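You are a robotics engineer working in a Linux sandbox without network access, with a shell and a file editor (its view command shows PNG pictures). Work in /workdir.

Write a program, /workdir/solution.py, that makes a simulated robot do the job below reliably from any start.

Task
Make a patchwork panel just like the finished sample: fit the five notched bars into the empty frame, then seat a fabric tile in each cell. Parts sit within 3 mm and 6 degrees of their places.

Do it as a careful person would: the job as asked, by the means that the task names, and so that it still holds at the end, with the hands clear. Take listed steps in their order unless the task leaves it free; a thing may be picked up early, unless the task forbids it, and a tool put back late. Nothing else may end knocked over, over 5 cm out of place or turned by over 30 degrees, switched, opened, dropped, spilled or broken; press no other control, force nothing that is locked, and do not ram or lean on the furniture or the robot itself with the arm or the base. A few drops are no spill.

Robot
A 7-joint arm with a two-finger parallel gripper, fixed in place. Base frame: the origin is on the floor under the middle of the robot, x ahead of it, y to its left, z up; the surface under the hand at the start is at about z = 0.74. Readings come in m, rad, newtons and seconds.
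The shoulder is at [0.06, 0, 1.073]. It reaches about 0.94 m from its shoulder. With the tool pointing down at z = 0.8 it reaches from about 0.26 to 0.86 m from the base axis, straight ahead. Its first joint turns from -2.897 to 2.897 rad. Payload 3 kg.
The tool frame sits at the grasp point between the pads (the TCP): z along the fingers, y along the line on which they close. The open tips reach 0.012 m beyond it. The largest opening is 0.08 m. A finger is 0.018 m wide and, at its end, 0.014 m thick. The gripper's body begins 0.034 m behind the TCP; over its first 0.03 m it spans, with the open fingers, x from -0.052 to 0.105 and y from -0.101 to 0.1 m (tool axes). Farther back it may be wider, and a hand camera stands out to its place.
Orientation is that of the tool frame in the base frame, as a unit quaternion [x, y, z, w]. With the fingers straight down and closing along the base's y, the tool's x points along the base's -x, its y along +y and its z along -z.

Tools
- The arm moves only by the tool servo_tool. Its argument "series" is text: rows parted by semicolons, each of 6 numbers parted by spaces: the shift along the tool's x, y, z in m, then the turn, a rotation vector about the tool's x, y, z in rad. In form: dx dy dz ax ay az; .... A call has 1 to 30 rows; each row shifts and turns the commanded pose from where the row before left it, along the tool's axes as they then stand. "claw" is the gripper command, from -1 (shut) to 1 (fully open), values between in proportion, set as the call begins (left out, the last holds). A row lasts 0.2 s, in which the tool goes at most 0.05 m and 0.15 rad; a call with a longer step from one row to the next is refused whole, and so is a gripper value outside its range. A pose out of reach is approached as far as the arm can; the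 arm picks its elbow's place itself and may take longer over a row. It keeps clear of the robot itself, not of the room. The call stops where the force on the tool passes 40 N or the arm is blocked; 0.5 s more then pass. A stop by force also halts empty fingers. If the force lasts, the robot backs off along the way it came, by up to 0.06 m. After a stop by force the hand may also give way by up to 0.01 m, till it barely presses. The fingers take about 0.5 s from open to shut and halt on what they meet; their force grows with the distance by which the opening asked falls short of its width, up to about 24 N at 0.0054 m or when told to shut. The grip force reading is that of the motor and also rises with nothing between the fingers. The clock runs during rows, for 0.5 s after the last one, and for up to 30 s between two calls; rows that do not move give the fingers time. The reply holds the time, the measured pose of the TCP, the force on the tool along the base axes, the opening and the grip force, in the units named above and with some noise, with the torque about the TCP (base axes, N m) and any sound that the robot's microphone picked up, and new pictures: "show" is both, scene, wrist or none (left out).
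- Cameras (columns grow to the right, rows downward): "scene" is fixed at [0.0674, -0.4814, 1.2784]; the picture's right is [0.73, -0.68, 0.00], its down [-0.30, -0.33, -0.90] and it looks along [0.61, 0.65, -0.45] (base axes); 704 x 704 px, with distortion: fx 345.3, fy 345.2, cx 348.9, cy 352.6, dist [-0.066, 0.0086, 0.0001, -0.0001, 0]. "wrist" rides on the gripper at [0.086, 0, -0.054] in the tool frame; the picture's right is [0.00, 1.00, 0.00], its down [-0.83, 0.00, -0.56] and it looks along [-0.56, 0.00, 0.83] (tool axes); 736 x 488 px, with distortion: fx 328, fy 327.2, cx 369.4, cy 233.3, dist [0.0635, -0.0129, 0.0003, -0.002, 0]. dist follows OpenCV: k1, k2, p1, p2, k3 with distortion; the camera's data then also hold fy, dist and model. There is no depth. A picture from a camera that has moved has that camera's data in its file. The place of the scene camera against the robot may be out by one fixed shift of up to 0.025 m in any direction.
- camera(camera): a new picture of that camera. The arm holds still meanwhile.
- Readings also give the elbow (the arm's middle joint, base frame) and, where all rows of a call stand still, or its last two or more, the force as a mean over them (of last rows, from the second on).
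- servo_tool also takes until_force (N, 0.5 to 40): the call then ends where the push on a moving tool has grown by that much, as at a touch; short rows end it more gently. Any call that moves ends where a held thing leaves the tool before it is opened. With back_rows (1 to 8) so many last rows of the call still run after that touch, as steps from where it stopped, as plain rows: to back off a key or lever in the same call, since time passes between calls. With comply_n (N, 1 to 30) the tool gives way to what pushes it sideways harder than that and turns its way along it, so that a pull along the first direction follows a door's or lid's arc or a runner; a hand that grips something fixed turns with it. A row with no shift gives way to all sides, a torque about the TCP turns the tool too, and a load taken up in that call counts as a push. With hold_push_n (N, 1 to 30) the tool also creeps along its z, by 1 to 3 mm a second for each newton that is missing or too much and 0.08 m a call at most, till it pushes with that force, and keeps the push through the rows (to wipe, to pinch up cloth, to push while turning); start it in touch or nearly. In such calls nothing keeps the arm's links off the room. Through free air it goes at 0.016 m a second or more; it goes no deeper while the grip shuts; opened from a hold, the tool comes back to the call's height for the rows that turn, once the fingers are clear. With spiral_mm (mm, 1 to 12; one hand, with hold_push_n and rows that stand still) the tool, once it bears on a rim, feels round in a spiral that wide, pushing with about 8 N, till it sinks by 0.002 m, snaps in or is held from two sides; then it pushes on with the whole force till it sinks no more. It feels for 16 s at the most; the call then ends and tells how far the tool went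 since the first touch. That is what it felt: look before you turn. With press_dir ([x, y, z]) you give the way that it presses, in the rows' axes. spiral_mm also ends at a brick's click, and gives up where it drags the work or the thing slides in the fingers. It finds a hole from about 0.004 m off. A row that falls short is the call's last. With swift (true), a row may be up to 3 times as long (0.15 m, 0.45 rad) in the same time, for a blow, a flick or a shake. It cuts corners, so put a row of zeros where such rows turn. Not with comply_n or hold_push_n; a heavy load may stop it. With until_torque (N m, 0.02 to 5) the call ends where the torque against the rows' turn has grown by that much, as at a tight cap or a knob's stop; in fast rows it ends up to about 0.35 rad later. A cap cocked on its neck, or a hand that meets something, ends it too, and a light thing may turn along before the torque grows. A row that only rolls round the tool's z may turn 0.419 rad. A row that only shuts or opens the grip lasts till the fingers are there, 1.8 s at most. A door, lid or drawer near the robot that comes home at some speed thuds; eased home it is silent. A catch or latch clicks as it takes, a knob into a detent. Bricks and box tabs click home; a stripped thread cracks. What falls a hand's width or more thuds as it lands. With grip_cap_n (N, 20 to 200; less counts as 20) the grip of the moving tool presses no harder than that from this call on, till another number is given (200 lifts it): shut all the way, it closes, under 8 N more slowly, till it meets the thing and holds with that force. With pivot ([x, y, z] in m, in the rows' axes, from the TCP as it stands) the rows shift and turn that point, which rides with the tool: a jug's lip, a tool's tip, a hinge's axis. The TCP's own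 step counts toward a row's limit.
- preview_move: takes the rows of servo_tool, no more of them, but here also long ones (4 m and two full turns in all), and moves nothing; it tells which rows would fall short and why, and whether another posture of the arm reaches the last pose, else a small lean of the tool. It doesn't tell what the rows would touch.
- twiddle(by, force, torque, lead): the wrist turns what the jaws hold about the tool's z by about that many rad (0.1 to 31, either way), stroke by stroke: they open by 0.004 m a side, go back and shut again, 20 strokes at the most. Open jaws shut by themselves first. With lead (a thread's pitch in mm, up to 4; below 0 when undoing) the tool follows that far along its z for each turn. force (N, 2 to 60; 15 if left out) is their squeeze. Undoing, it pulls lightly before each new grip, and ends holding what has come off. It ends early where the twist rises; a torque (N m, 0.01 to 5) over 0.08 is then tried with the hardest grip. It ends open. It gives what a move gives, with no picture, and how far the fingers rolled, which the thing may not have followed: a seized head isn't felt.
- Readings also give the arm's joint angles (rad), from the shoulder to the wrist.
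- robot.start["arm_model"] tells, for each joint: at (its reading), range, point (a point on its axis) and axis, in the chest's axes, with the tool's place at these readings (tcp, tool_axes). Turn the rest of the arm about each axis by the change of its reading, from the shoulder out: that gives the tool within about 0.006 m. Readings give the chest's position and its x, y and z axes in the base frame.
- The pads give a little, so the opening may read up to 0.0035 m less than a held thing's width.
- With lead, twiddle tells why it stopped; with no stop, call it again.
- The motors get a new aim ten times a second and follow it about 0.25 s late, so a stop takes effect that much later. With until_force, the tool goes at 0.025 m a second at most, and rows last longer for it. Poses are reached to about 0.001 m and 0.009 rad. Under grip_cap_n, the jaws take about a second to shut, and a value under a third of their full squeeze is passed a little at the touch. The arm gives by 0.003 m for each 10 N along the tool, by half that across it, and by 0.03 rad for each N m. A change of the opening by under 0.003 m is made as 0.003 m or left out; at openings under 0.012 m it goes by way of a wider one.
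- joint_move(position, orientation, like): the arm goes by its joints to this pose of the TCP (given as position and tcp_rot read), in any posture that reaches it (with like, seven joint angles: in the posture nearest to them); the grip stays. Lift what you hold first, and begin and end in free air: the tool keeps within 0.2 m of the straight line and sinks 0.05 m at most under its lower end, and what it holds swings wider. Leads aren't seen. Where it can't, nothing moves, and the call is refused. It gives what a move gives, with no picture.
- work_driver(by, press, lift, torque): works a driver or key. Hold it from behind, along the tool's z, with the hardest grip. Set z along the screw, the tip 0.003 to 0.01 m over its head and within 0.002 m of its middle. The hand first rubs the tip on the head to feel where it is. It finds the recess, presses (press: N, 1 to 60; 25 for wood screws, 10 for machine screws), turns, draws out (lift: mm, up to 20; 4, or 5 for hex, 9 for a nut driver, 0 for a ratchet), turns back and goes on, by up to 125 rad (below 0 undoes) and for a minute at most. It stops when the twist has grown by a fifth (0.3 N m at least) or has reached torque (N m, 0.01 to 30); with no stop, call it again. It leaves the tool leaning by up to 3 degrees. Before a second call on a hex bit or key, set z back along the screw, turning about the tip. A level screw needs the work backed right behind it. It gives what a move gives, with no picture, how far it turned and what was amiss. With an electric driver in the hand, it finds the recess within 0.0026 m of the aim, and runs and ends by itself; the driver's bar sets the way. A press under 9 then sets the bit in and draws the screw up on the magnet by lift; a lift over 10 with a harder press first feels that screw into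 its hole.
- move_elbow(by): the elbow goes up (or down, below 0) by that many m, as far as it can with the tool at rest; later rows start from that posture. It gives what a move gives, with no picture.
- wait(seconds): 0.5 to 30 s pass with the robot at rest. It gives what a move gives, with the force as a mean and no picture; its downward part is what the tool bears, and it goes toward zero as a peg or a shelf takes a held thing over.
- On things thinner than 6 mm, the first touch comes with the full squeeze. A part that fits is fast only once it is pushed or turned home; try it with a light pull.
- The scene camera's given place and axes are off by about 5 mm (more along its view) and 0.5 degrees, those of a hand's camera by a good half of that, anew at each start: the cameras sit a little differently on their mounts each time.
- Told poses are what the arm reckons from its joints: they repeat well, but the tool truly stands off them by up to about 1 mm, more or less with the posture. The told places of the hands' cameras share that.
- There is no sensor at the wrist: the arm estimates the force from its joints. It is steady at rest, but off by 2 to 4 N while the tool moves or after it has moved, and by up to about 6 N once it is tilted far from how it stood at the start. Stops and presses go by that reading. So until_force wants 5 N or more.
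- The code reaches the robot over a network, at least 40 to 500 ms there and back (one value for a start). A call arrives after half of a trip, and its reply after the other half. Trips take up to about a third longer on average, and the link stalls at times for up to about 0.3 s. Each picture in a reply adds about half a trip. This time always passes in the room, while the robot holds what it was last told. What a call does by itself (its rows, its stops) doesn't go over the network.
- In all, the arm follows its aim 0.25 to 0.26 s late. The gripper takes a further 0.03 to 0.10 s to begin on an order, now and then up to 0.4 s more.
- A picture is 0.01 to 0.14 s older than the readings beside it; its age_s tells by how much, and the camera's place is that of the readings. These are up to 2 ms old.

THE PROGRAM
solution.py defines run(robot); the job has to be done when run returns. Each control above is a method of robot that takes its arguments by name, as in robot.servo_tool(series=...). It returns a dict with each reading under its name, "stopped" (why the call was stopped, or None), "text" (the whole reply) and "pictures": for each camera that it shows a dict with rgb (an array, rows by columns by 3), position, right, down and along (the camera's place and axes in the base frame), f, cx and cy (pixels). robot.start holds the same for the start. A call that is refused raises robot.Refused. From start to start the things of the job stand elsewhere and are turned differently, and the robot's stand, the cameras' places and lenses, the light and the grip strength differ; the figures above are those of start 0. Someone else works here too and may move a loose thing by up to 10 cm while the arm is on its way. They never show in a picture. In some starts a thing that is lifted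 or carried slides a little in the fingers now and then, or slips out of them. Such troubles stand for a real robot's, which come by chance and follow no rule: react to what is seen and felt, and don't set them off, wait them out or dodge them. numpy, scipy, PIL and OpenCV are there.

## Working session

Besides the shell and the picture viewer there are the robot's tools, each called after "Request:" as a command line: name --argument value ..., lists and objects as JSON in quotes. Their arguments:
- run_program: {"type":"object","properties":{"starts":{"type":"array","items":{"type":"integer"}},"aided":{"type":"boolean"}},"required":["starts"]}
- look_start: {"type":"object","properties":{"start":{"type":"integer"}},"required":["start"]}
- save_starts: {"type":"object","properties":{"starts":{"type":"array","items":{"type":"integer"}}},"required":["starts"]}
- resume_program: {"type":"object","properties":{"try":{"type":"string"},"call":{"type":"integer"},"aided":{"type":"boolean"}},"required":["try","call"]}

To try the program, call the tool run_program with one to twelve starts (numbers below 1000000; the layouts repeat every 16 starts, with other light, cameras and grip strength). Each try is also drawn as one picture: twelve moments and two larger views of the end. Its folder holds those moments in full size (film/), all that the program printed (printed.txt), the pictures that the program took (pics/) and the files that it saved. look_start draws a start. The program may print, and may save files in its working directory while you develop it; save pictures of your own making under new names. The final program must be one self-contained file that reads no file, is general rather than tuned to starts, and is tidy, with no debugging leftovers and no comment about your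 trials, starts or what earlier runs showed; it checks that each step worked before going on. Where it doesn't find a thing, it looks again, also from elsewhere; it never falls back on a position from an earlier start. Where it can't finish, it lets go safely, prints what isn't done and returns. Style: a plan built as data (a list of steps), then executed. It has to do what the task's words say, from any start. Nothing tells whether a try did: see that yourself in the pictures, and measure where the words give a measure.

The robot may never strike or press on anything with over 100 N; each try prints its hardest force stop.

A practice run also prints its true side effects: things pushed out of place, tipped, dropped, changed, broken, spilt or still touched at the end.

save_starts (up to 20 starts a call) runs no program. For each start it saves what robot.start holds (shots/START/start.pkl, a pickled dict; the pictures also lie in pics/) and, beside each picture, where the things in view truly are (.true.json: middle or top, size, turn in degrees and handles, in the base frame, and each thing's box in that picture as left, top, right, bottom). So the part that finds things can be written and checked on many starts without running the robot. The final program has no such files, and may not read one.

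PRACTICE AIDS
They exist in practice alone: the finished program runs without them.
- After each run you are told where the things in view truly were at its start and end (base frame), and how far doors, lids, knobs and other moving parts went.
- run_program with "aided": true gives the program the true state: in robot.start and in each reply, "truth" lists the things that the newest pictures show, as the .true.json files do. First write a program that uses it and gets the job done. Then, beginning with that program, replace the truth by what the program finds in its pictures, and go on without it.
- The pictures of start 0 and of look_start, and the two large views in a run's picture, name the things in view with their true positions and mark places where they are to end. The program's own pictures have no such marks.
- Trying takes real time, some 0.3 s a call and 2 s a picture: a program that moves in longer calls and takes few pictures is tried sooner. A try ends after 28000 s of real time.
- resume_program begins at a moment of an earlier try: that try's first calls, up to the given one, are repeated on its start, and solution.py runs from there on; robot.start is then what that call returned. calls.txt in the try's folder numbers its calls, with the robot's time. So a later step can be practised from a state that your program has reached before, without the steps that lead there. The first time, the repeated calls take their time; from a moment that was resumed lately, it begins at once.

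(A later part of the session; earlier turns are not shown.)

```bash
cd /workdir && cat src/f_arm.py src/g_grips.py
```

```text
# ----------------------------------------------------------------------- arm

SHOULDER = np.array([0.06, 0.0, 1.073])
ARM_SPAN, WRIST_LENGTH, WRIST_OFFSET = 0.7194, 0.207, 0.088
TURN_RANGE = np.radians([-105, 198])
DOWN = pose(rotation=np.diag([-1.0, 1.0, -1.0]))
FAST, STEADY, SLOW, TOUCH = (0.045, 0.14), (0.015, 0.05), (0.004, 0.02), (0.002, 0.02)
FULL_OPENING = 0.08
MARGIN = 0.013


def hand_pose(position, yaw, lean=0.0, roll=0.0):
    """Fingers down and the camera looking toward yaw; a lean tips the fingers to the camera's side."""
    return pose(position, Rotation.from_euler("ZYX", [yaw, lean, roll]).as_matrix()) @ DOWN


def to_polar(tool):
    """Radius, bearing, height, turn against the bearing, lean and roll."""
    x, y = tool[:2, 3] - SHOULDER[:2]
    yaw, lean, roll = Rotation.from_matrix((tool @ DOWN)[:3, :3]).as_euler("ZYX")
    bearing, middle = np.arctan2(y, x), TURN_RANGE.mean()
    return np.array([np.hypot(x, y), bearing, tool[2, 3], wrap(yaw - bearing - middle) + middle, lean, roll])


def from_polar(polar):
    radius, bearing, z, turn, lean, roll = polar
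    return hand_pose((SHOULDER[0] + radius * np.cos(bearing), radius * np.sin(bearing), z), bearing + turn, lean, roll)


def raised(matrix, height):
    return pose((0, 0, height)) @ matrix


def spare_reach(tool):
    """How much farther the arm could stretch with the hand turned like this."""
    wrist, along = tool[:3, 3] - WRIST_LENGTH * tool[:3, 2] - SHOULDER, tool[:3, 2]
    return ARM_SPAN - np.hypot(wrist @ along, np.linalg.norm(np.cross(wrist, along)) - WRIST_OFFSET)


def reachable(tool, spare=0.004):
    if spare_reach(tool) < spare:
        return False
    radius, _, _, turn, _, _ = to_polar(tool)
    return radius > 0.2 and TURN_RANGE[0] < turn < TURN_RANGE[1]


def hand_boxes(opening):
    return Boxes.joined([finger_boxes(opening), HAND.grown(0.004)])


def clearance(tools, carried, obstacles):
    """The least gap between what rides on the tool and the obstacles or the table."""
    boxes = Boxes.joined([carried.moved(tool) for tool in tools])
    return min(boxes.lattice()[..., 2].min() - TABLE_Z, boxes.gaps(obstacles).min(initial=1))


class Arm:
    """Moves the tool through poses in the base frame and keeps the latest readings."""

    def __init__(self, robot):
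        self.robot, self.reply = robot, robot.start
        self.aim = self.tool
        self.opening = self.width

    @property
    def tool(self):
        return tool_pose(self.reply)

    @property
    def width(self):
        return self.reply["gripper_width"]

    def servo(self, rows, **options):
        series = "; ".join(" ".join(f"{number:.6f}" for number in row) for row in rows)
        self.reply = self.robot.servo_tool(series=series, **options)
        return self.reply["stopped"] or "out of reach" in self.reply["text"]

    def follow(self, goals, pace=FAST, rest=0, **options):
        """Go straight from pose to pose; returns False if the move was cut short."""
        poses = [self.aim]
        for goal in goals:
            start, step = poses[-1], pose_twist(inverse(poses[-1]) @ goal)
            count = int(np.ceil(max(np.linalg.norm(step[:3]) / pace[0], np.linalg.norm(step[3:]) / pace[1], 1e-9)))
            poses += [start @ twist_pose(step * (k + 1) / count) for k in range(count)]
        rows = [pose_twist(inverse(a) @ b) for a, b in zip(poses, poses[1:])] + [np.zeros(6)] * rest
        for first in range(0, len(rows), 30):
            if self.servo(rows[first:first + 30], **options):
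                self.aim = self.tool
                return False
        self.aim = poses[-1]
        return True

    def move(self, *goals, pace=FAST, **options):
        if not self.follow(goals, pace, **options):
            raise Trouble(f"the arm was stopped: {self.reply['stopped'] or 'out of reach'}")

    def settle(self, goal, shift=0.0007, turn=0.008):
        """Trim the aim until the measured pose is near the goal."""
        for _ in range(3):
            error = pose_twist(inverse(self.tool) @ goal)
            if np.linalg.norm(error[:3]) < shift and np.linalg.norm(error[3:]) < turn:
                break
            self.move(self.aim @ twist_pose(error), pace=STEADY, rest=1)

    def set_opening(self, opening):
        self.opening = opening
        self.servo([np.zeros(6)] * 2, claw=2 * opening / FULL_OPENING - 1)

    def rise(self, carried, obstacles):
        """Go straight up until what rides on the tool is clear of everything."""
        height = next((height for height in np.arange(0, 0.2, 0.005)
                       if clearance([raised(self.aim, height)], carried, obstacles) > MARGIN), 0)
        if height:
            self.move(raised(self.aim, height), pace=SLOW)

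    def travel(self, goal, carried, obstacles):
        """Rise, cross above everything in the way, and come down on the goal."""
        self.rise(carried, obstacles)
        margin = np.clip(clearance([goal], carried, obstacles) - 0.001, 0, MARGIN)
        start, end = to_polar(self.aim), to_polar(goal)
        for lift, radius in itertools.product((0, 0.02, 0.05, 0.1, 0.17, 0.24), (0.9, 0.74, 0.62)):
            corners = np.array([start, start, end, end])
            corners[:, 2] = max(start[2], end[2], min(start[2], end[2]) + lift)
            corners[1:3, 0] = np.minimum(corners[1:3, 0], radius)
            route = []
            for a, b in zip(corners, corners[1:]):
                change = abs(b - a)
                count = np.ceil(max(np.hypot(change[0], change[1] * max(a[0], b[0])) / 0.04,
                                    (abs((b - a)[1] + (b - a)[3]) + change[4] + change[5]) / 0.13))
                route += [from_polar(polar) for polar in np.linspace(a, b, int(count), endpoint=False)]
            route.append(from_polar(corners[-1]))
            if min(map(spare_reach, route)) > 0.001 and clearance(route, carried, obstacles) > margin:
                self.move(*route, goal, rest=1)
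                if abs(self.reply["joint angles"][2]) > 0.5:
                    self.reply = self.robot.move_elbow(by=0.3)
                    self.aim = self.tool
                return
        raise Trouble("no free way there")


# --------------------------------------------------------------------- grips

# A way to take a part: the tool's pose seen from the part before and after the
# jaws close (they may draw the part in and turn it), and how far they open.
Grip = namedtuple("Grip", "before after opening")
HOVER = 0.05


def grip_width(part):
    return BAR_WIDTH if part.is_bar else TILE_SIDE


def release_opening(part):
    return grip_width(part) + (0.01 if part.is_bar else 0.0055)


def turns(count):
    return [flat_pose(0, 0, 0, 2 * np.pi * k / count) for k in range(count)]


def symmetries(kind):
    """The turns after which a part looks as before."""
    return turns(2 if kind in BAR_LENGTH else 1 if kind == "two-colour" else 4)


def fitting_grips(part):
    """Upright grips, by which the part can go straight into the frame."""
    place = {"long": (0, 0, 0.015), "short": (-0.005, 0, 0.015)}.get(part.kind, (0, 0, 0.028))
    return [Grip(turn @ hand_pose(place, 0), turn @ hand_pose(place, 0), grip_width(part) + room)
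            for room in (0.016, 0.008) for turn in turns(2 if part.is_bar else 4)]


def fetching_grips(part):
    """Grips for a part that lies far off or hemmed in, the least awkward first."""
    if part.is_bar:
        places, drags = np.linspace(-1, 1, 13) * (BAR_LENGTH[part.kind] / 2 - 0.015), np.linspace(-0.026, 0.026, 5)
    else:
        places, drags = np.linspace(-0.012, 0.012, 3), np.linspace(-0.01, 0.01, 3)
    options = grid(places, drags, np.radians(np.arange(-24, 43, 6)), np.radians(np.arange(-48, 49, 8)))
    for place, drag, lean, swing in options[np.argsort(abs(options) @ (1 / places[-1], 0.7 / drags[-1], 1, 4))]:
        height = 0.012 * np.cos(lean) + 0.009 * abs(np.sin(lean)) + (0.002 if part.is_bar else 0.005)
        opening = min(grip_width(part) + 0.016 + 0.04 * abs(swing) + 2 * abs(drag), FULL_OPENING)
        hand = hand_pose((0, 0, height), 0, lean)
        for turn in turns(2 if part.is_bar else 4):
            yield Grip(turn @ flat_pose(place, 0, 0, swing) @ flat_pose(0, drag, 0) @ hand,
                       turn @ flat_pose(place, 0, 0) @ hand, opening)


def can_take(part, grip, obstacles):
    """Whether the arm gets there, the open fingers have room, and the part can follow the closing jaws."""
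    tool = part.pose @ grip.before
    if not (reachable(tool) and reachable(raised(tool, HOVER))):
        return False
    if finger_boxes(grip.opening).moved(grip.before).gaps(part.shape.boxes).min() < 0.003:
        return False
    if clearance([raised(tool, height) for height in (0, 0.02, HOVER)], hand_boxes(grip.opening), obstacles) < 0.0015:
        return False
    slide = pose_twist(grip.before @ inverse(grip.after))
    return np.allclose(slide, 0) or all(
        part.shape.boxes.moved(part.pose @ twist_pose(share * slide)).gaps(obstacles).min(initial=1) > 0.001
        for share in np.linspace(0.2, 1, 9))


def release_height(part, tool, obstacles):
    """How far above the tool's pose the fingers have room to open."""
    boxes = hand_boxes(release_opening(part))
    return next((height for height in np.arange(0, 0.03, 0.0005)
                 if clearance([raised(tool, height)], boxes, obstacles) > 0.0008), 0.03)


def misfit(part, actual, wanted):
    """How far the part's corners are off: sideways at the most, and the height of each."""
    corners = part.shape.boxes.lattice().reshape(-1, 3)
    offsets = apply(actual, corners) - apply(wanted, corners)
    return np.hypot(offsets[:, 0], offsets[:, 1]).max(), offsets[:, 2]
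```

```bash
cd /workdir && cat src/h_work.py src/i_plan.py dev/hook.py
```

```text
# ---------------------------------------------------------------------- work

# Poses that show the sample and the whole table: radius, bearing, height, turn, lean.
SURVEY = [(0.47, 38, 1.01, 0, 26), (0.47, 2, 1.01, 0, 26), (0.55, 2, 1.07, 0, -22), (0.47, -34, 1.01, 0, 26),
          (0.67, -32, 1.01, 180, 30), (0.67, -10, 1.01, 180, 30), (0.67, 14, 1.01, 180, 30), (0.67, 38, 1.01, 180, 30)]
MOUTH = FRAME_HEIGHT - FRAME_FLOOR + 0.003


class Worker:
    """The eye, the arm and what they know of the table."""

    def __init__(self, robot):
        self.robot, self.arm, self.eye, self.scene = robot, Arm(robot), Eye(robot.start), Scene()
        self.held = None
        self.stock = Counter(("easel", "frame"))

    @property
    def frame(self):
        frames = self.scene.all_of("frame")
        if not frames:
            raise Trouble("the frame is not in sight")
        return frames[0]

    def obstacles(self, *left_out):
        return boxes_of(self.scene.besides(*left_out))

    def carried(self):
        load = [self.held.shape.boxes.moved(self.held.pose)] if self.held else []
        return Boxes.joined([hand_boxes(self.arm.width), *load])

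    def travel(self, goal):
        self.arm.travel(goal, self.carried(), self.obstacles())

    def effort(self, goal, start=None):
        start = self.arm.aim if start is None else start
        change = to_polar(goal) - to_polar(start)
        return abs(change[1] + change[3]) + np.linalg.norm(goal[:3, 3] - start[:3, 3]) / 0.3

    # ---- looking

    def picture(self):
        self.arm.servo([np.zeros(6)], show="wrist")
        return View(self.arm.reply, self.eye)

    def survey(self):
        views = []
        for radius, bearing, z, turn, lean in SURVEY:
            self.travel(from_polar([radius, np.radians(bearing), z, np.radians(turn), np.radians(lean), 0]))
            views.append(self.picture())
        return views

    def lookouts(self, point, height):
        """Free poses from which the camera, this far above the point, looks down on it."""
        obstacles = self.obstacles()
        for yaw, lean in itertools.product(np.radians(np.arange(0, 360, 30)), np.radians([15, 30])):
            tool = hand_pose(point, yaw, lean)
            camera = tool @ self.eye.mount
            sight = camera[:3, :3] @ (0, -0.1, 1)
            tool[:3, 3] += point + sight * height / sight[2] - camera[:3, 3]
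            if reachable(tool, 0.02) and clearance([tool], self.carried(), obstacles) > 0.02:
                yield tool

    def calibrate(self, views):
        """Look at the frame from all round, to learn how the camera sits on the hand."""
        tools = sorted(self.lookouts(self.frame.pose[:3, 3], 0.19), key=lambda tool: -to_polar(tool)[3])
        views = self.scene.facing(self.frame, views)
        for index in np.linspace(0, len(tools) - 1, min(4, len(tools))).round().astype(int):
            self.travel(tools[index])
            views.append(self.picture())
        calibrate_mount(self.eye, self.frame, views, self.obstacles(self.frame))
        return views

    def explore(self):
        """Find everything on the table."""
        views = self.survey()
        self.eye.learn_tint(views)
        self.scene.bodies.clear()
        for kind in ("easel", "frame"):
            if not self.scene.discover(kind, views):
                raise Trouble(f"the {kind} was not found")
        views = list(dict.fromkeys(views + self.calibrate(views)))
        self.scene.bodies.clear()
        self.scene.update(views)

    def read_sample(self):
        """Returns {(column, row): (kind of tile, its seat in the frame)}."""
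        easel, pattern = self.scene.all_of("easel")[0], {}
        for distance, aside in ((0.27, 0), (0.33, 0.05), (0.33, -0.05)):
            self.travel(easel.pose @ hand_pose((0.09 - distance, aside, 0.24), 0, -np.radians(25)))
            view = self.picture()
            fit_pose(easel, view, NOTHING, ANYWHERE / 2, 0.012)
            panel = easel.pose @ PANEL_ON_EASEL
            for cell in itertools.product(range(COLUMNS), range(ROWS)):
                kind, matrix = read_tile(panel @ cell_pose(*cell), [view])
                if kind:
                    pattern.setdefault(cell, (kind, inverse(panel) @ matrix))
            if len(pattern) == COLUMNS * ROWS:
                return pattern
        raise Trouble("the sample could not be read")

    def missing(self):
        return self.stock - Counter(body.kind for body in self.scene.bodies)

    def take_stock(self, spot):
        """While anything is missing, look for it: round the spot first, then all over the table."""
        if self.missing():
            for tool in sorted(self.lookouts(np.r_[spot, TABLE_Z], 0.27), key=self.effort)[:1]:
                self.travel(tool)
                self.scene.update([self.picture()])
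        if self.missing():
            self.scene.update(self.survey())

    def measure_held(self, view):
        """Find where the part sits in the fingers now."""
        part, others = self.held, self.obstacles()
        axes, start = abs(part.pose[:3, :3].T), part.pose
        leeway = np.r_[axes @ (0.005, 0.001, 0.002), axes @ (0.004, 0.05, 0.01)]
        trials = []
        for slide, tip in itertools.product((0, -0.008, 0.008), (0, -0.1, 0.1, -0.2, 0.2)):
            part.pose = twist_pose(np.array([slide, 0, 0, 0, tip, 0])) @ start
            evidence = search_pose(part, view, others, np.r_[axes @ (0.005, 0.0005, 0.004), axes @ (0, 0.05, 0)])
            trials.append((evidence, refine_pose(part, view, others, leeway), part.pose))
            if trials[0][1] > 0.8:
                break
        _, share, part.pose = max(trials, key=lambda trial: trial[0] * trial[1])
        if share < 0.55:
            part.pose = start
            raise Trouble("the part could not be made out in the fingers")

    def measure_frame(self, view):
        frame, screens = Body("frame", self.frame.pose), self.obstacles(self.frame)
        if self.held:
            screens = Boxes.joined([screens, self.held.shape.boxes.moved(self.held.pose_in(view)).grown(0.001)])
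        if fit_pose(frame, view, screens, NEAR_TABLE, shift=0.004, turn=0.02) < 0.5:
            self.scene.bodies.remove(self.frame)
            raise Trouble("the frame is not where it was")
        self.scene.set_frame(levelled(frame.pose, TABLE_Z))
        return frame.pose

    def sight(self, seat):
        """Measure the held part and the frame in one picture; returns the part's pose and its seat's."""
        view = self.picture()
        self.measure_held(view)
        return self.held.pose_in(view), self.measure_frame(view) @ seat

    # ---- handling

    def holding(self):
        return self.held is not None and self.arm.opening == 0 and self.arm.width > grip_width(self.held) - 0.004

    def pick(self, part, grip):
        """Take the part and lift it."""
        arm = self.arm
        self.travel(raised(part.pose @ grip.before, HOVER + 0.01))
        arm.set_opening(grip.opening)
        view = self.picture()
        self.scene.update([view])
        if part not in self.scene.bodies or part.last_view is not view:
            self.scene.bodies = self.scene.besides(part)
            raise Trouble("the part is not where it was")
        if not can_take(part, grip, self.obstacles(part)):
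            raise Trouble("there is no room for the fingers")
        arm.move(raised(part.pose @ grip.before, 0.024), rest=1)
        arm.settle(raised(part.pose @ grip.before, 0.024))
        arm.move(raised(arm.aim, -0.024), pace=SLOW, until_force=10)
        arm.set_opening(0)
        if abs(arm.width - grip_width(part)) > 0.003:
            arm.set_opening(grip.opening)
            raise Trouble("the fingers did not close on the part")
        part.pose, part.held, self.held = inverse(grip.after), True, part
        arm.move(raised(arm.aim, 0.012), pace=SLOW)
        arm.move(raised(arm.aim, HOVER - 0.012), pace=STEADY)
        self.measure_held(self.picture())

    def let_go(self, opening):
        """Open the fingers and rise clear of the part; returns it."""
        part, self.held = self.held, None
        part.pose, part.held = self.arm.tool @ part.pose, False
        self.arm.set_opening(opening)
        self.arm.move(raised(self.arm.aim, 0.012), pace=SLOW)
        self.arm.move(raised(self.arm.aim, HOVER), pace=STEADY)
        return part

    def parking_places(self):
        """Free places for the held part within easy reach, the handiest first."""
        part, obstacles = self.held, self.obstacles()
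        heading = yaw_of(self.arm.aim @ part.pose)
        places = [flat_pose(x, y, TABLE_Z, heading + turn)
                  for x, y, turn in grid(np.arange(0.36, 0.8, 0.025), np.arange(-0.42, 0.43, 0.025), np.radians(np.arange(-90, 91, 30)))
                  if 0.36 < np.hypot(x - SHOULDER[0], y) < 0.72]
        for place in sorted(places, key=lambda place: self.effort(place @ inverse(part.pose))):
            if self.can_park(place, obstacles):
                yield place

    def can_park(self, place, obstacles):
        part, tool = self.held, place @ inverse(self.held.pose)
        boxes = part.shape.boxes.moved(place)
        return (boxes.lattice()[..., 0].min() > 0.3 and reachable(tool) and boxes.gaps(obstacles).min(initial=1) > 0.028
                and hand_boxes(grip_width(part) + 0.016).moved(tool).gaps(obstacles).min(initial=1) > 0.008)

    def park(self):
        """Set the held part down on a free spot of the table."""
        part, arm = self.held, self.arm
        for _ in range(3):
            place = next(self.parking_places(), None)
            if place is None:
                break
            self.travel(raised(place @ inverse(part.pose), HOVER))
            view = self.picture()
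            self.scene.update([view])
            self.measure_held(view)
            if self.can_park(place, self.obstacles()):
                tool = place @ inverse(part.pose)
                arm.move(raised(tool, 0.008), pace=STEADY)
                arm.follow([raised(tool, -0.002)], TOUCH, until_force=6)
                self.let_go(grip_width(part) + 0.016).pose = place
                return
        raise Trouble("there is no free spot for the part")

    def ways_in(self, part, seat):
        """The grips and turns of the seat by which the part can be fitted from where it lies, the best first."""
        obstacles, ways = self.obstacles(part), []
        for grip in fitting_grips(part):
            if can_take(part, grip, obstacles):
                for turn in symmetries(part.kind):
                    start, end = part.pose @ grip.before, self.frame.pose @ seat @ turn @ grip.after
                    if reachable(end):
                        cost = (500 * release_height(part, end, obstacles) - 500 * (grip.opening - grip_width(part))
                                + self.effort(start) + self.effort(end, start))
                        ways.append((cost, grip, seat @ turn))
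        return sorted(ways, key=lambda way: way[0])

    def fetch(self, part):
        """Bring a part that is out of upright reach, or hemmed in, to a free spot."""
        obstacles = self.obstacles(part)
        grip = next((grip for grip in fetching_grips(part) if can_take(part, grip, obstacles)), None)
        if grip is None:
            raise Trouble("the part cannot be reached")
        self.pick(part, grip)
        self.park()

    def line_up(self, seat):
        """Bring the held part to just above its seat."""
        arm = self.arm
        for gain in (1, 0.7, 0.6, 0.5):
            actual, wanted = self.sight(seat)
            aside, heights = misfit(self.held, actual, raised(wanted, MOUTH))
            if aside < 0.0006 and abs(heights).max() < 0.002:
                break
            step = pose_twist(inverse(actual) @ raised(wanted, MOUTH))
            arm.move(arm.aim @ self.held.pose @ twist_pose(gain * step) @ inverse(self.held.pose),
                     pace=STEADY if gain == 1 else SLOW)

    def insert(self, seat):
        """Lower the held part into its seat as far as the fingers can follow, and let go."""
        part, arm = self.held, self.arm
        self.travel(raised(self.frame.pose @ seat @ inverse(part.pose), HOVER - FRAME_FLOOR))
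        for _ in range(4):
            self.line_up(seat)
            tool = self.frame.pose @ seat @ inverse(part.pose)
            height = release_height(part, tool, self.obstacles())
            arm.follow([raised(arm.aim, tool[2, 3] + height - arm.tool[2, 3])], TOUCH, until_force=8)
            if not self.holding():
                raise Trouble("the part has slipped out")
            aside, heights = misfit(part, *self.sight(seat))
            if aside < 0.003 and heights.max() < height + 0.003:
                self.let_go(release_opening(part)).seat = seat
                self.scene.set_frame(self.frame.pose)
                return
            arm.move(raised(arm.aim, MOUTH + 0.002 - heights.min()), pace=SLOW)
        raise Trouble("the part does not go in")

    def seated(self, part):
        """Look whether the part sits in its seat."""
        view = self.picture()
        wanted = self.measure_frame(view) @ part.seat
        seen, others = Body(part.kind, wanted), self.obstacles(part)
        search_pose(seen, view, others, np.array([0.002, 0.002, 0.006, 0.03, 0.03, 0.02]))
        share = refine_pose(seen, view, others, ANYWHERE)
        aside, heights = misfit(part, seen.pose, wanted)
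        return share > 0.55 and aside < 0.003 and heights.max() < 0.003

    def recover(self):
        """After trouble: get the hand free, and find whatever has gone astray."""
        spot = self.arm.tool[:2, 3]
        if self.held and not self.holding():
            self.scene.bodies, self.held = self.scene.besides(self.held), None
        self.arm.rise(self.carried(), self.obstacles())
        if self.held:
            self.park()
        self.take_stock(spot)

    def fit(self, kind, seat):
        """Put a part of this kind into this seat of the frame."""
        loose = [part for part in self.scene.all_of(kind) if part.seat is None]
        if not loose:
            raise Trouble("no such part is in sight")
        part = min(loose, key=lambda part: np.hypot(*(part.xy - SHOULDER[:2])))
        ways = self.ways_in(part, seat)
        if not ways:
            self.fetch(part)
            ways = self.ways_in(part, seat)
        if not ways:
            raise Trouble("the part cannot be brought to its seat")
        _, grip, seat = ways[0]
        self.pick(part, grip)
        self.insert(seat)
        if not self.seated(part):
            print("NOT SEATED")


# ---------------------------------------------------------------------- plan

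Step = namedtuple("Step", "name kind seat")
ATTEMPTS = 5


def make_plan(pattern):
    """Long bars, short bars across them, then the tiles, in an order that leaves the fingers room."""
    plan = [Step(f"long bar {n}", "long", flat_pose(0, y, FRAME_FLOOR))
            for n, y in enumerate(lattice_lines(ROWS), 1)]
    plan += [Step(f"short bar {n}", "short", flat_pose(x, 0, FRAME_FLOOR, QUARTER))
             for n, x in enumerate(lattice_lines(COLUMNS), 1)]
    for column, row in sorted(pattern, key=lambda cell: (cell[1] % 2, cell[0] % 2)):
        kind, seat = pattern[column, row]
        plan.append(Step(f"{kind} tile in row {row + 1}, column {column + 1}", kind, seat))
    return plan


def persist(worker, name, action, *arguments):
    """Do the action, and after any trouble set things straight and try again."""
    for attempt in range(ATTEMPTS):
        try:
            if attempt:
                worker.recover()
            return action(*arguments)
        except Trouble as trouble:
            print(f"{name}: {trouble}")
    raise Trouble(f"gave up on: {name}")


def run(robot):
    worker = Worker(robot)
    persist(worker, "finding the parts", worker.explore)
    plan = make_plan(persist(worker, "reading the sample", worker.read_sample))
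    worker.stock.update(step.kind for step in plan)
    for step in plan:
        persist(worker, step.name, worker.fit, step.kind, step.seat)
    worker.travel(min(worker.lookouts(worker.frame.pose[:3, 3], 0.25), key=worker.effort))
    worker.picture()


# ---- development logging (not part of the final program)
import pickle as _pickle, traceback as _tb, time as _time
_run = run
_lines = []
_depth = [0]
def _show(m):
    return '[%.1f %.1f %.1f | %.0f %.0f %.0f]' % tuple(pose_twist(m) * 1000)
def _short(a):
    if isinstance(a, Body): return '%s(%.3f %.3f %.3f %.0f)' % (a.kind, *a.pose[:3, 3], np.degrees(yaw_of(a.pose)))
    if isinstance(a, Grip): return 'grip(%s o%.0f s%.0f l%.0f)' % (np.round(a.before[:3, 3] * 1000), a.opening * 1000, np.degrees(yaw_of(a.before @ inverse(a.after))), np.degrees(np.arcsin(a.before[2, 0])))
    if isinstance(a, (str, bool, np.bool_)): return str(a)
    if isinstance(a, float): return '%.2f' % a
    return ''
def note(*a):
    _lines.append('%4d %s%s' % (len(LOG) - 1 if isinstance(LOG, list) else LOG.i, ' ' * _depth[0], ' '.join(map(str, a))))
    if ECHO: _print(_lines[-1])
ECHO = False
_print = print
def print(*a):
    note('!!', *a)
    if not ECHO: _print(*a)
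def _wrap(owner, name, after=None, before=True):
    f = owner[name] if isinstance(owner, dict) else getattr(owner, name, None)
    if f is None: return
    def g(*a, **k):
        if before: note(name, *filter(None, map(_short, a)))
        _depth[0] += 1
        try: r = f(*a, **k)
        finally: _depth[0] -= 1
        if after:
            t = after(r, *a)
            if t: note(name, '->', t)
        return r
    if isinstance(owner, dict): owner[name] = g
    else: setattr(owner, name, g)
for _n in ('fit', 'fetch', 'pick', 'park', 'insert', 'let_go', 'recover', 'take_stock', 'survey', 'explore', 'press', 'inspect'): _wrap(Worker, _n)
_shares = []
_wrap(globals(), 'refine_pose', lambda r, *a: _shares.append((r, a[0])), False)
_wrap(Worker, 'sight', lambda r, w, *a: '%.2f %.2f %s hand %s F%s' % (_shares[-2][0], _shares[-1][0], _show(inverse(r[1]) @ r[0]), _show(inverse(w._took) @ w.held.pose), w.arm.reply['force']), False)
def _took(r, w, *a):
    if getattr(w, '_part', None) is not w.held or w._call != w._picks: w._took, w._part, w._call = w.held.pose, w.held, w._picks; return '%.2f w%.1f %s' % (_shares[-1][0], w.arm.width * 1000, _show(inverse(w._nominal) @ w.held.pose))
_wrap(Worker, 'measure_held', _took, False)
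_pick = Worker.pick
def _pick2(w, part, grip):
    w._picks = getattr(w, '_picks', 0) + 1; w._nominal = inverse(grip.after)
    return _pick(w, part, grip)
Worker.pick = _pick2
_wrap(Worker, 'seated', lambda r, w, p, *a: '%s %.2f %s' % (r, _shares[-1][0], _show(inverse(p.pose) @ _shares[-1][1].pose)), False)
_update = Scene.update
def _update2(s, views):
    old = list(s.bodies); _update(s, views)
    gone, new = [b for b in old if b not in s.bodies], [b for b in s.bodies if b not in old]
    if gone or new: note('update gone', *map(_short, gone), 'new', *map(_short, new))
Scene.update = _update2
class _Logged:
    def __init__(s, robot):
        s._r = robot; s.start = robot.start; s.Refused = robot.Refused; s.log = [("start", {}, robot.start)]
    def __getattr__(s, name):
        def call(**k):
            try: r = getattr(s._r, name)(**k)
            except s._r.Refused as e:
                s.log.append((name, k, {"refused": str(e)})); raise
            s.log.append((name, k, r))
            if r['stopped']: note('STOP', r['stopped'][:110], r['force'], r['gripper_width'])
            return r
        return call
def _pack(log):
    out = []
    for n, k, r in log:
        if r.get('pictures'):
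            r = dict(r, pictures={c: dict(p, rgb=cv2.imencode('.png', np.asarray(p['rgb']), [cv2.IMWRITE_PNG_COMPRESSION, 1])[1].tobytes()) for c, p in r['pictures'].items()})
        out.append((n, k, r))
    return out
def run(robot):
    global LOG
    logged = _Logged(robot); LOG = logged.log; t0 = _time.process_time()
    try: _run(logged)
    except Exception: print(_tb.format_exc()[-600:])
    finally:
        note('END clock', LOG[-1][2].get('clock'), 'cpu %.0f' % (_time.process_time() - t0))
        open('trace.txt', 'w').write('\n'.join(_lines) + '\n'); _pickle.dump(_pack(logged.log), open("log.pkl", "wb"))
```

```bash
cd /workdir && cat src/c_view.py src/d_fit.py
```

```text
# ------------------------------------------------------------------ pictures

OTHER, TABLE, DARK, WOOD, CREAM, RED, YELLOW, BLUE, HIDDEN = range(9)


def tool_pose(reply):
    return pose(reply["position"], Rotation.from_quat(reply["tcp_rot"]).as_matrix())


def told_camera_pose(picture):
    axes = np.array([picture["right"], picture["down"], picture["along"]]).T
    return pose(picture["position"], Rotation.from_matrix(axes).as_matrix())


class Eye:
    """What is known about the hand camera: its mount and the table's tint in it."""

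    def __init__(self, reply):
        self.told_mount = inverse(tool_pose(reply)) @ told_camera_pose(reply["pictures"]["wrist"])
        self.mount = self.told_mount.copy()
        self.tint = np.zeros(2)

    def learn_tint(self, views):
        """The commonest colour within reach of the arm is the table's."""
        spots = grid(np.arange(0.3, 0.9, 0.01), np.arange(-0.4, 0.4, 0.01), [TABLE_Z])
        tints = np.concatenate([view.sample(view.chroma(), spots[view.shows(spots)]) for view in views])
        counts, a, b = np.histogram2d(*tints.T, bins=100, range=[(-1, 1), (-1, 1)])
        i, j = np.unravel_index(cv2.GaussianBlur(counts, (0, 0), 1).argmax(), counts.shape)
        self.tint = np.median(tints[np.hypot(*(tints - (a[i] + 0.01, b[j] + 0.01)).T) < 0.08], axis=0)


class View:
    """A picture of the hand camera with the pose that it was taken from."""

    def __init__(self, reply, eye):
        self.picture, self.eye = reply["pictures"]["wrist"], eye
        self.tool = told_camera_pose(self.picture) @ inverse(eye.told_mount)
        self.fingers = Boxes.joined([finger_boxes(reply["gripper_width"]), HAND.chosen([0])]).grown(0.0015)
        self.image = cv2.GaussianBlur(np.asarray(self.picture["rgb"], np.float32), (0, 0), 0.7)
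        self._materials = None

    @property
    def camera(self):
        return self.tool @ self.eye.mount

    def project(self, points):
        local = apply(inverse(self.camera), points)
        depth = np.maximum(local[..., 2], 1e-4)
        x, y = local[..., 0] / depth, local[..., 1] / depth
        k1, k2, p1, p2, k3 = self.picture.get("dist", np.zeros(5))
        r2 = np.minimum(x * x + y * y, 2.5)
        radial = 1 + r2 * (k1 + r2 * (k2 + r2 * k3))
        xy = np.clip(x * y, -2, 2)
        u = x * radial + 2 * p1 * xy + p2 * (r2 + 2 * np.minimum(x * x, 2.5))
        v = y * radial + 2 * p2 * xy + p1 * (r2 + 2 * np.minimum(y * y, 2.5))
        return np.stack([self.picture["f"] * u + self.picture["cx"],
                         self.picture.get("fy", self.picture["f"]) * v + self.picture["cy"]], -1)

    def shows(self, points, screens=NOTHING, border=3):
        """Which points are in the picture and hidden neither by the fingers nor by the screens."""
        pixels = self.project(points)
        seen = ((pixels > border) & (pixels < np.array(self.image.shape[1::-1]) - 1 - border)).all(1)
        blocks = Boxes.joined([self.fingers.moved(self.tool), screens])
        seen[seen] = ~blocks.hide(self.camera[:3, 3], points[seen])
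        return seen

    def sample(self, image, points):
        pixels = np.rint(self.project(points)).astype(int)
        return image[np.clip(pixels[..., 1], 0, image.shape[0] - 1), np.clip(pixels[..., 0], 0, image.shape[1] - 1)]

    def chroma(self):
        """log(red / green) and log(blue / green): these hardly change with the shade."""
        logs = np.log(cv2.GaussianBlur(self.image, (0, 0), 0.8) + 8)
        return logs[..., ::2] - logs[..., 1:2]

    def materials(self, screens):
        """For each pixel its material; HIDDEN at the border, the fingers and the screens."""
        if self._materials is None:
            a, b = np.moveaxis(self.chroma() - self.eye.tint, 2, 0)
            warmth, pink = a - b, a + b
            rules = {RED: (a > 0.75) & (b > -0.55), YELLOW: b < -0.95, BLUE: warmth < -0.3,
                     TABLE: (abs(warmth) < 0.16) & (abs(pink) < 0.14),
                     DARK: (warmth > 0.2) & (pink > -0.02), WOOD: warmth > 0.56, CREAM: warmth > 0.3}
            self._materials = np.select(list(rules.values()), list(rules), OTHER).astype(np.uint8)
        result, camera = self._materials.copy(), self.camera
        result[[0, -1]] = result[:, [0, -1]] = HIDDEN
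        for points in Boxes.joined([self.fingers.moved(self.tool), screens]).lattice(9):
            local = apply(inverse(camera), points)
            points = points[np.hypot(local[:, 0], local[:, 1]) < 3 * local[:, 2]]
            if len(points):
                cv2.fillConvexPoly(result, cv2.convexHull(np.int32(np.rint(self.project(points)))), HIDDEN)
        return result

    def faces(self, points):
        """Which points of the table lie near enough and steeply enough below the camera."""
        offset = self.camera[:3, 3] - points
        return np.hypot(offset[..., 0], offset[..., 1]) < 1.25 * offset[..., 2]


# ------------------------------------------------------------ fitting shapes

# How far a pose may be off: shifts along, then turns about the body's x, y, z.
ON_TABLE = np.array([0.01, 0.01, 1e-5, 1e-5, 1e-5, 0.2])
NEAR_TABLE = np.array([0.01, 0.01, 0.001, 0.004, 0.004, 0.2])
ANYWHERE = np.array([0.01, 0.01, 0.005, 0.03, 0.03, 0.2])
PROFILE_STEP = 0.5


class Trace:
    """A body's edges in one view, with the contrast found across each of them."""

    def __init__(self, body, view, screens, reach):
        shape, matrix = body.shape, body.pose_in(view)
        ray = unit(apply(inverse(matrix), view.camera[:3, 3]) - shape.point)
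        first, second = (ray * shape.first).sum(1), (ray * shape.second).sum(1)
        outline = (first > 0) != (second > 0)
        crease = (np.minimum(first, second) > 0.2) & (not shape.outline_only)
        middle, grazing = unit(shape.first + shape.second), unit(np.cross(shape.tangent, ray))
        grazing *= np.sign((grazing * middle).sum(1))[:, None]
        local = shape.point + shape.rounding * (np.where(outline[:, None], grazing, middle) - shape.first - shape.second)
        blocks = Boxes.joined([screens.grown(-0.0004), shape.boxes.moved(matrix).grown(-0.0004 - shape.rounding / 2)])
        used = (outline | crease) & (abs((ray * shape.tangent).sum(1)) < 0.96)
        front, back = np.where(first[:, None] > 0, (shape.first, shape.second), (shape.second, shape.first))
        on_face = shape.point + 0.0015 * unit(front * (front * back).sum(1, keepdims=True) - back)
        for points in (local, on_face):
            used[used] = view.shows(apply(matrix, points[used]), blocks)
        self.weight, local = shape.weight[used], local[used]

        self.pixels = view.project(apply(matrix, local))
        slopes = np.stack([view.project(apply(matrix, local + 1e-5 * axis)) - self.pixels for axis in np.eye(3)], 2) / 1e-5
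        along = unit(np.einsum("nij,nj->ni", slopes, shape.tangent[used]))
        self.across = along[:, ::-1] * (-1, 1)
        shift = np.einsum("ni,nij->nj", self.across, slopes)
        self.jacobian = np.c_[shift, np.cross(local, shift)]

        count = int(np.ceil(reach(self.jacobian) / PROFILE_STEP)) + 2
        self.offsets = PROFILE_STEP * np.arange(-count, count + 1)
        self.contrast = np.zeros((len(local), len(self.offsets)))
        if len(local):
            line = (self.pixels[:, None] + self.offsets[:, None] * self.across[:, None]).astype(np.float32)
            profile = sum(cv2.remap(view.image, line + np.float32(side * along[:, None]), None, cv2.INTER_LINEAR,
                                    borderMode=cv2.BORDER_REPLICATE) for side in (-1.5, 0, 1.5)) / 3
            brightness = np.linalg.norm(profile.mean(1), axis=1)[:, None] + 40
            self.contrast = np.linalg.norm(np.gradient(profile, PROFILE_STEP, axis=1), axis=2) / brightness

    def nearest_edges(self):
        """For each sample: the offset of the likeliest edge in pixels, and whether there is one."""
        before, here, after = self.contrast[:, :-2], self.contrast[:, 1:-1], self.contrast[:, 2:]
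        offsets = self.offsets[1:-1]
        score = np.where((here > before) & (here >= after), here, 0) * np.exp(-(offsets / offsets[-1]) ** 2)
        rows, best = np.arange(len(score)), score.argmax(1)
        a, b, c = before[rows, best], here[rows, best], after[rows, best]
        found = (score[rows, best] > 0) & (b > 0.018)
        return offsets[best] + PROFILE_STEP * np.where(found, (a - c) / np.minimum(a - 2 * b + c, -1e-9) / 2, 0), found


def search_pose(body, view, screens, spans):
    """Move the body to the pose within the spans (a twist) whose edges meet the most contrast.

    The range is cut in three along each axis, again and again, keeping the
    pieces that could still hold the best pose.  Returns the evidence for it.
    """
    trace = Trace(body, view, screens, lambda jacobian: min(80, np.max(abs(jacobian) @ spans, initial=1)))
    if len(trace.pixels) < 12:
        return 0.0
    some = slice(None, None, 1 + len(trace.pixels) // 300)
    jacobian = trace.jacobian[some] / PROFILE_STEP
    evidence = (trace.contrast / (trace.contrast + 0.12) - 0.17)[some] * trace.weight[some, None]
    twists, rows, middle = np.zeros((1, 6)), np.arange(len(jacobian)), len(trace.offsets) // 2
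    while True:
        cut = abs(jacobian).max(0) * spans > 1
        spans = np.where(cut, spans / 3, 0)
        twists = (twists[:, None] + 2 * spans * grid(*((0, -1, 1) if axis else [0] for axis in cut))).reshape(-1, 6)
        radii, bound = np.int32(abs(jacobian) @ spans), evidence.copy()
        for radius in np.unique(radii):
            bound[radii == radius] = cv2.dilate(evidence[radii == radius], np.ones((1, 2 * radius + 1), np.uint8))
        votes = bound[rows, np.clip(np.rint(twists @ jacobian.T).astype(int) + middle, 0, 2 * middle)].sum(1)
        twists = twists[np.argsort(-votes, kind="stable")[:200]]
        if not cut.any():
            body.pose = body.pose @ twist_pose(twists[0])
            return votes.max() * some.step


def refine_pose(body, view, screens, leeway):
    """Fit the body's edges to the picture; returns the share of them that were found in place."""
    start = body.pose
    for pixels in (4, 3, 2, 2):
        trace = Trace(body, view, screens, lambda _: pixels)
        offsets, found = trace.nearest_edges()
        if found.sum() < 12:
            body.pose = start
            return 0.0
        jacobian, offsets = trace.jacobian[found], offsets[found]
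        drift, twist, stiffness = pose_twist(inverse(start) @ body.pose), np.zeros(6), np.diag(4 / leeway ** 2)
        for scale in np.geomspace(pixels / 2, pixels / 5, 6):
            weighted = jacobian.T / (1 + ((offsets - jacobian @ twist) / scale) ** 2)
            twist = np.linalg.solve(weighted @ jacobian + stiffness, weighted @ offsets - stiffness @ drift)
        body.pose = body.pose @ twist_pose(twist)
    return np.sum(abs(offsets - jacobian @ twist) < 1) / len(found)


def fit_pose(body, view, screens, leeway=ON_TABLE, shift=0.006, turn=0.05):
    """Search over the table's plane, then refine; returns the share of edges found in place."""
    search_pose(body, view, screens, np.array([shift, shift, 0, 0, 0, turn]))
    return refine_pose(body, view, screens, leeway)


def calibrate_mount(eye, frame, views, screens):
    """Find the camera's mount and the frame's pose on which views from several sides agree."""
    def unpack(x):
        return eye.told_mount @ twist_pose(x[:6]), flat_pose(x[6], x[7], TABLE_Z, x[8])

    def errors(x):
        mount, place = unpack(x)
        misfits = [pose_twist(inverse(place) @ tool @ mount @ seen) / np.repeat([0.0004, 0.002], 3)
                   for tool, seen in sightings]
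        return np.concatenate([*misfits, x[:6] / np.repeat([0.004, 0.006], 3)])

    for shift, turn in ((0.02, 0.04), (0.01, 0.03), (0.003, 0.01)):
        sightings = []
        for view in views:
            seen = Body(frame.kind, frame.pose)
            for share in (1, 0.3):
                search_pose(seen, view, screens, share * np.array([shift, shift, 0.7 * shift, 0, 0, turn]))
            if refine_pose(seen, view, screens, ANYWHERE) > 0.75:
                sightings.append((view.tool, inverse(view.camera) @ seen.pose))
        if sightings:
            guess = np.r_[np.zeros(6), frame.xy, yaw_of(frame.pose)]
            eye.mount, frame.pose = unpack(least_squares(errors, guess, x_scale=0.001, loss="soft_l1").x)
    if len(sightings) < max(4, 0.7 * len(views)):
        raise Trouble("the views of the frame do not agree")
```

```bash
cd /workdir && cat src/e_scene.py; ls runs | tail
```

```text
# ------------------------------------------------------------ finding things

def likeness(*materials, partly=()):
    """For each material, how much it speaks for a probe's being in the right place."""
    scores = np.zeros(HIDDEN + 1)
    scores[list(partly)], scores[list(materials)], scores[HIDDEN] = 0.6, 1.0, 0.55
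    return scores


def outline_points(length, width, z, count):
    share = np.linspace(-0.5, 0.5, count)
    return np.r_[grid(share * length, (-width / 2, width / 2), z), grid((-length / 2, length / 2), share[1:-1] * width, z)]


class Template:
    """Groups of probe points on and around a thing, each with the materials that it should show."""

    def __init__(self, groups, yaws, step, seeds, accept, leeway=ON_TABLE):
        self.yaws, self.step, self.seeds, self.accept, self.leeway = yaws, step, seeds, accept, leeway
        self.points = np.concatenate([points for points, _ in groups])
        self.likeness = np.concatenate([np.tile(scores, (len(points), 1)) for points, scores in groups])
        self.weights = np.concatenate([np.full(len(points), 1 / len(points)) for points, _ in groups])

    def scores(self, view, materials, places, stride=1):
        """How well the thing would fit the picture at each place (x, y, yaw), from 0 to 1."""
        x, y, z = self.points[::stride].T
        c, s = np.cos(places[:, 2:]), np.sin(places[:, 2:])
        points = np.stack(np.broadcast_arrays(places[:, :1] + c * x - s * y, places[:, 1:2] + s * x + c * y, TABLE_Z + z), -1)
        matches = self.likeness[::stride][np.arange(len(x)), view.sample(materials, points)]
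        return matches @ self.weights[::stride] / self.weights[::stride].sum()

    def best_place(self, view, screens):
        """The best score in this view, with its pose."""
        materials = view.materials(screens)
        spots = grid(np.arange(0.15, 1.05, self.step), np.arange(-0.8, 0.8, self.step), [TABLE_Z + self.points[0, 2]])
        spots = spots[view.faces(spots) | (self.seeds is None)]
        spots = spots[np.isin(view.sample(materials, spots), self.seeds or range(HIDDEN))]
        if not len(spots):
            return 0.0, np.eye(4)
        places = np.c_[np.repeat(spots[:, :2], len(self.yaws), 0), np.tile(self.yaws, len(spots))]
        for stride, keep in ((13, 3000), (1, 1)):
            scores = np.concatenate([self.scores(view, materials, part, stride)
                                     for part in np.array_split(places, 1 + len(places) // 20000)])
            places = places[np.argsort(-scores)[:keep]]
        places = places + grid(*[np.linspace(-1, 1, 9)] * 3) * (self.step, self.step, self.yaws[1] - self.yaws[0])
        scores = self.scores(view, materials, places)
        x, y, yaw = places[scores > scores.max() - 0.004].mean(0)
        return scores.max(), flat_pose(x, y, TABLE_Z, yaw)


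def cell_pose(column, row):
    """A tile's place, seen from the frame."""
    return flat_pose((column - (COLUMNS - 1) / 2) * PITCH, (row - (ROWS - 1) / 2) * PITCH, FRAME_FLOOR)


def make_templates():
    bare, dark, wood = likeness(TABLE), likeness(DARK, partly=[WOOD]), likeness(WOOD, partly=[DARK, CREAM])
    fabric, solid = likeness(RED, YELLOW, BLUE, CREAM, partly=[WOOD, DARK, OTHER]), likeness(*range(DARK, HIDDEN))
    half_turn, across = np.radians(np.arange(-90, 90, 6)), np.linspace(-0.5, 0.5, 5)
    rim = outline_points(FRAME_LENGTH - 0.014, FRAME_WIDTH - 0.014, [FRAME_HEIGHT], 14)
    cells = np.concatenate([apply(cell_pose(*cell), grid((-0.012, 0.012), (-0.012, 0.012), [TILE_BROW]))
                            for cell in grid(range(COLUMNS), range(ROWS))])
    templates = {
        "easel": Template([(apply(PANEL_ON_EASEL, cells), fabric), (apply(PANEL_ON_EASEL, rim[rim[:, 1] > -0.08]), dark),
                           (grid([0.008], np.linspace(-0.11, 0.11, 12), [0.035]), wood),
                           (apply(PANEL_ON_EASEL, grid(lattice_lines(COLUMNS), across * 0.1, [FRAME_HEIGHT])), wood)],
                          np.radians(np.arange(-60, 61, 6)), 0.012, None, 0.8, ANYWHERE / 2),
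        "frame": Template([(cells, solid), (rim, dark),
                           (outline_points(FRAME_LENGTH + 0.04, FRAME_WIDTH + 0.04, [0.012], 12), bare)],
                          half_turn, 0.01, list(range(DARK, HIDDEN)), 0.83, NEAR_TABLE),
        "rack": Template([(grid(across * 0.1, across * 0.15, [RACK_PLATE]), wood),
                          (outline_points(RACK_WIDTH - 0.008, RACK_LENGTH - 0.008, [RACK_PLATE], 12), wood),
                          (outline_points(RACK_WIDTH + 0.03, RACK_LENGTH + 0.03, [0.01], 12), bare)],
                         half_turn, 0.008, [WOOD, DARK], 0.8),
        "red": Template([(outline_points(0.043, 0.043, (0.002, 0.02), 4), fabric),
                         (grid(across * 0.03, across * 0.03, [TILE_BROW]), fabric),
                         (outline_points(0.078, 0.078, [0.012], 6), bare)],
                        np.radians(np.arange(-45, 45, 10)), 0.005, [RED, YELLOW, BLUE, CREAM], 0.8)}
    for kind, length in BAR_LENGTH.items():
        along = np.linspace(-0.48, 0.48, 20) * length
        ends = grid((-1, 1), (-1, 0, 1), [1]) * (length / 2, 0.002, 0.006)
        templates[kind] = Template([(grid(along, [0], (0.004, 0.007)), wood), (ends * (0.95, 1, 1), wood),
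                                    (grid(along, (-0.018, 0.018), [0.007]), bare), (ends * (1.15, 1, 1), bare)],
                                   np.radians(np.arange(-90, 90, 2.5)), 0.004, [WOOD], 0.8, NEAR_TABLE)
    return {**dict.fromkeys(TILE_KINDS, templates["red"]), **templates}


TEMPLATES = make_templates()


def read_tile(matrix, views, screens=NOTHING):
    """The kind of the tile at this pose and the pose turned to suit it, or (None, pose)."""
    spots = grid(*[np.linspace(-0.019, 0.019, 10)] * 2, [TILE_BROW + 0.001])
    seen = np.array([view.sample(view.materials(screens), apply(matrix, spots)) for view in views])
    visible = (seen != HIDDEN).sum(0)
    if (visible > 0).mean() < 0.7:
        return None, matrix
    share = {material: (seen == material).sum(0)[visible > 0] / visible[visible > 0] for material in (RED, YELLOW, BLUE, CREAM)}
    scores = [(share[material].mean(), kind, 0) for material, kind in zip((RED, YELLOW, BLUE), TILE_KINDS)]
    for turns in range(4):
        blue_side = spots[visible > 0] @ flat_pose(0, 0, 0, turns * QUARTER)[:3, :3] @ (1, 1, 0) > 0
        scores.append((np.where(blue_side, share[BLUE], share[CREAM]).mean(), "two-colour", turns))
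    score, kind, turns = max(scores)
    return (kind if score > 0.5 else None), matrix @ flat_pose(0, 0, 0, turns * QUARTER)


def bounds_of(bodies):
    """Few boxes that cover the bodies, to screen them off in a picture."""
    groups = []
    for body in bodies:
        boxes = body.shape.boxes
        if body.kind != "easel":
            corners = boxes.lattice().reshape(-1, 3)
            boxes = Boxes.spanning(np.c_[corners.min(0), corners.max(0)])
        groups.append(boxes.moved(body.pose).grown(0.002))
    return Boxes.joined(groups)


class Scene:
    """What stands on the table, kept up to date from each look at it."""

    def __init__(self):
        self.bodies = []

    def all_of(self, *kinds):
        return [body for body in self.bodies if body.kind in kinds]

    def besides(self, *bodies):
        return [body for body in self.bodies if body not in bodies]

    def update(self, views):
        """Measure the known things again, forget those that have left, and add new ones."""
        for body in list(self.bodies):
            if body.seat is None and not body.held and not self.confirm(body, views):
                self.bodies.remove(body)
        for kind in ("easel", "frame", "rack"):
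            if not self.all_of(kind):
                self.discover(kind, views)
        for frame in self.all_of("frame"):
            self.set_frame(frame.pose)
        for rack in self.all_of("rack"):
            for slot in range(-2, 3):
                self.read_slot(rack, slot, views)
        for kind in (*BAR_LENGTH, TILE_KINDS[0]):
            while self.discover(kind, views):
                pass

    def set_frame(self, matrix):
        """Move the frame, with the parts in it, to this pose; it looks the same from both ends."""
        placed = [body for body in self.bodies if body.seat is not None]
        if placed and abs(wrap(yaw_of(matrix @ placed[0].seat) - yaw_of(placed[0].pose))) > QUARTER:
            matrix = matrix @ flat_pose(0, 0, 0, np.pi)
        self.all_of("frame")[0].pose = matrix
        for body in placed:
            body.pose = matrix @ body.seat

    def facing(self, body, views):
        """The views that show much of the body from a useful side, the best one first."""
        points, rated = apply(body.pose, body.shape.point), []
        screens = boxes_of([easel for easel in self.all_of("easel") if easel is not body])
        for view in views:
            share = view.shows(points, screens).mean()
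            if share > 0.5 and (body.kind == "easel" or view.faces(body.pose[:3, 3])):
                rated.append((np.linalg.norm(view.camera[:3, 3] - body.pose[:3, 3]) / share ** 2, view))
        return [view for _, view in sorted(rated, key=lambda item: item[0])]

    def confirm(self, body, views):
        """Measure the body again; False if the pictures show that it is not where it was."""
        views = self.facing(body, views)[:1]
        if not views or body.kind == "easel":
            return True
        trial = Body(body.kind, body.pose)
        share = fit_pose(trial, views[0], boxes_of(self.besides(body)), TEMPLATES[body.kind].leeway, shift=0.005)
        if share < 0.5 or (body.kind in TILE_KINDS and read_tile(trial.pose, views)[0] != body.kind):
            return False
        body.pose, body.last_view = levelled(trial.pose, body.pose[2, 3]), views[0]
        return True

    def discover(self, kind, views):
        """Add the thing of this kind that best explains what is left in the pictures."""
        template, screens = TEMPLATES[kind], bounds_of(self.besides(*(body for body in self.bodies if body.held)))
        accept = 0.92 if len(self.all_of(kind)) >= BAR_COUNT.get(kind, np.inf) else template.accept
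        for _ in range(3):
            score, matrix = max((template.best_place(view, screens) for view in views), key=lambda found: found[0])
            if score < accept:
                break
            body, others = Body(kind, matrix), boxes_of(self.bodies)
            near, share = self.facing(body, views), 0.0
            if near:
                share = fit_pose(body, near[0], others, template.leeway, max(template.step, 0.008), template.yaws[1] - template.yaws[0])
            if share > 0.5 and kind in TILE_KINDS:
                body.kind, body.pose = read_tile(body.pose, near[:2])
            if share > 0.5 and body.kind:
                body.pose, body.last_view = levelled(body.pose, TABLE_Z), near[0]
                self.bodies.append(body)
                return True
            screens = Boxes.joined([screens, bounds_of([Body(kind, matrix)])])
        return False

    def read_slot(self, rack, slot, views):
        """Tell from how far wood runs along a slot of the rack whether a new bar lies in it."""
        seat, views = rack.pose @ flat_pose(0, slot * RACK_PITCH, RACK_SEAT), self.facing(rack, views)
        if any(body.is_bar and not body.held and np.linalg.norm(body.xy - seat[:2, 3]) < RACK_PITCH / 2 for body in self.bodies):
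            return
        outward, ends = np.arange(0.07, 0.15, 0.001), {}
        for view, side in itertools.product(views, (-1, 1)):
            seen = view.sample(view.materials(NOTHING), apply(seat, grid(side * outward, [0], [BAR_HEIGHT / 2])))
            beyond = np.argmax(~np.isin(seen, (WOOD, DARK, CREAM)))
            if seen[beyond] in (TABLE, OTHER):
                ends[side] = min(ends.get(side, 1), outward[beyond])
        length = 2 * np.mean(list(ends.values())) if ends else 0
        if length > BAR_LENGTH["short"] - 0.004:
            bar = Body("long" if length > BAR_LENGTH["long"] - 0.01 else "short", seat)
            views, others = self.facing(bar, views)[:1], boxes_of(self.bodies)
            if views:
                search_pose(bar, views[0], others, np.array([0.015, 0.002, 0, 0, 0, 0]))
                share = refine_pose(bar, views[0], others, ON_TABLE)
                if share > 0.5:
                    bar.last_view = views[0]
                    self.bodies.append(bar)


009_start19
009_start22
009_start25
010_start0
011_start0
012_start0
012_start18
012_start29
013_start0
013_start29
```

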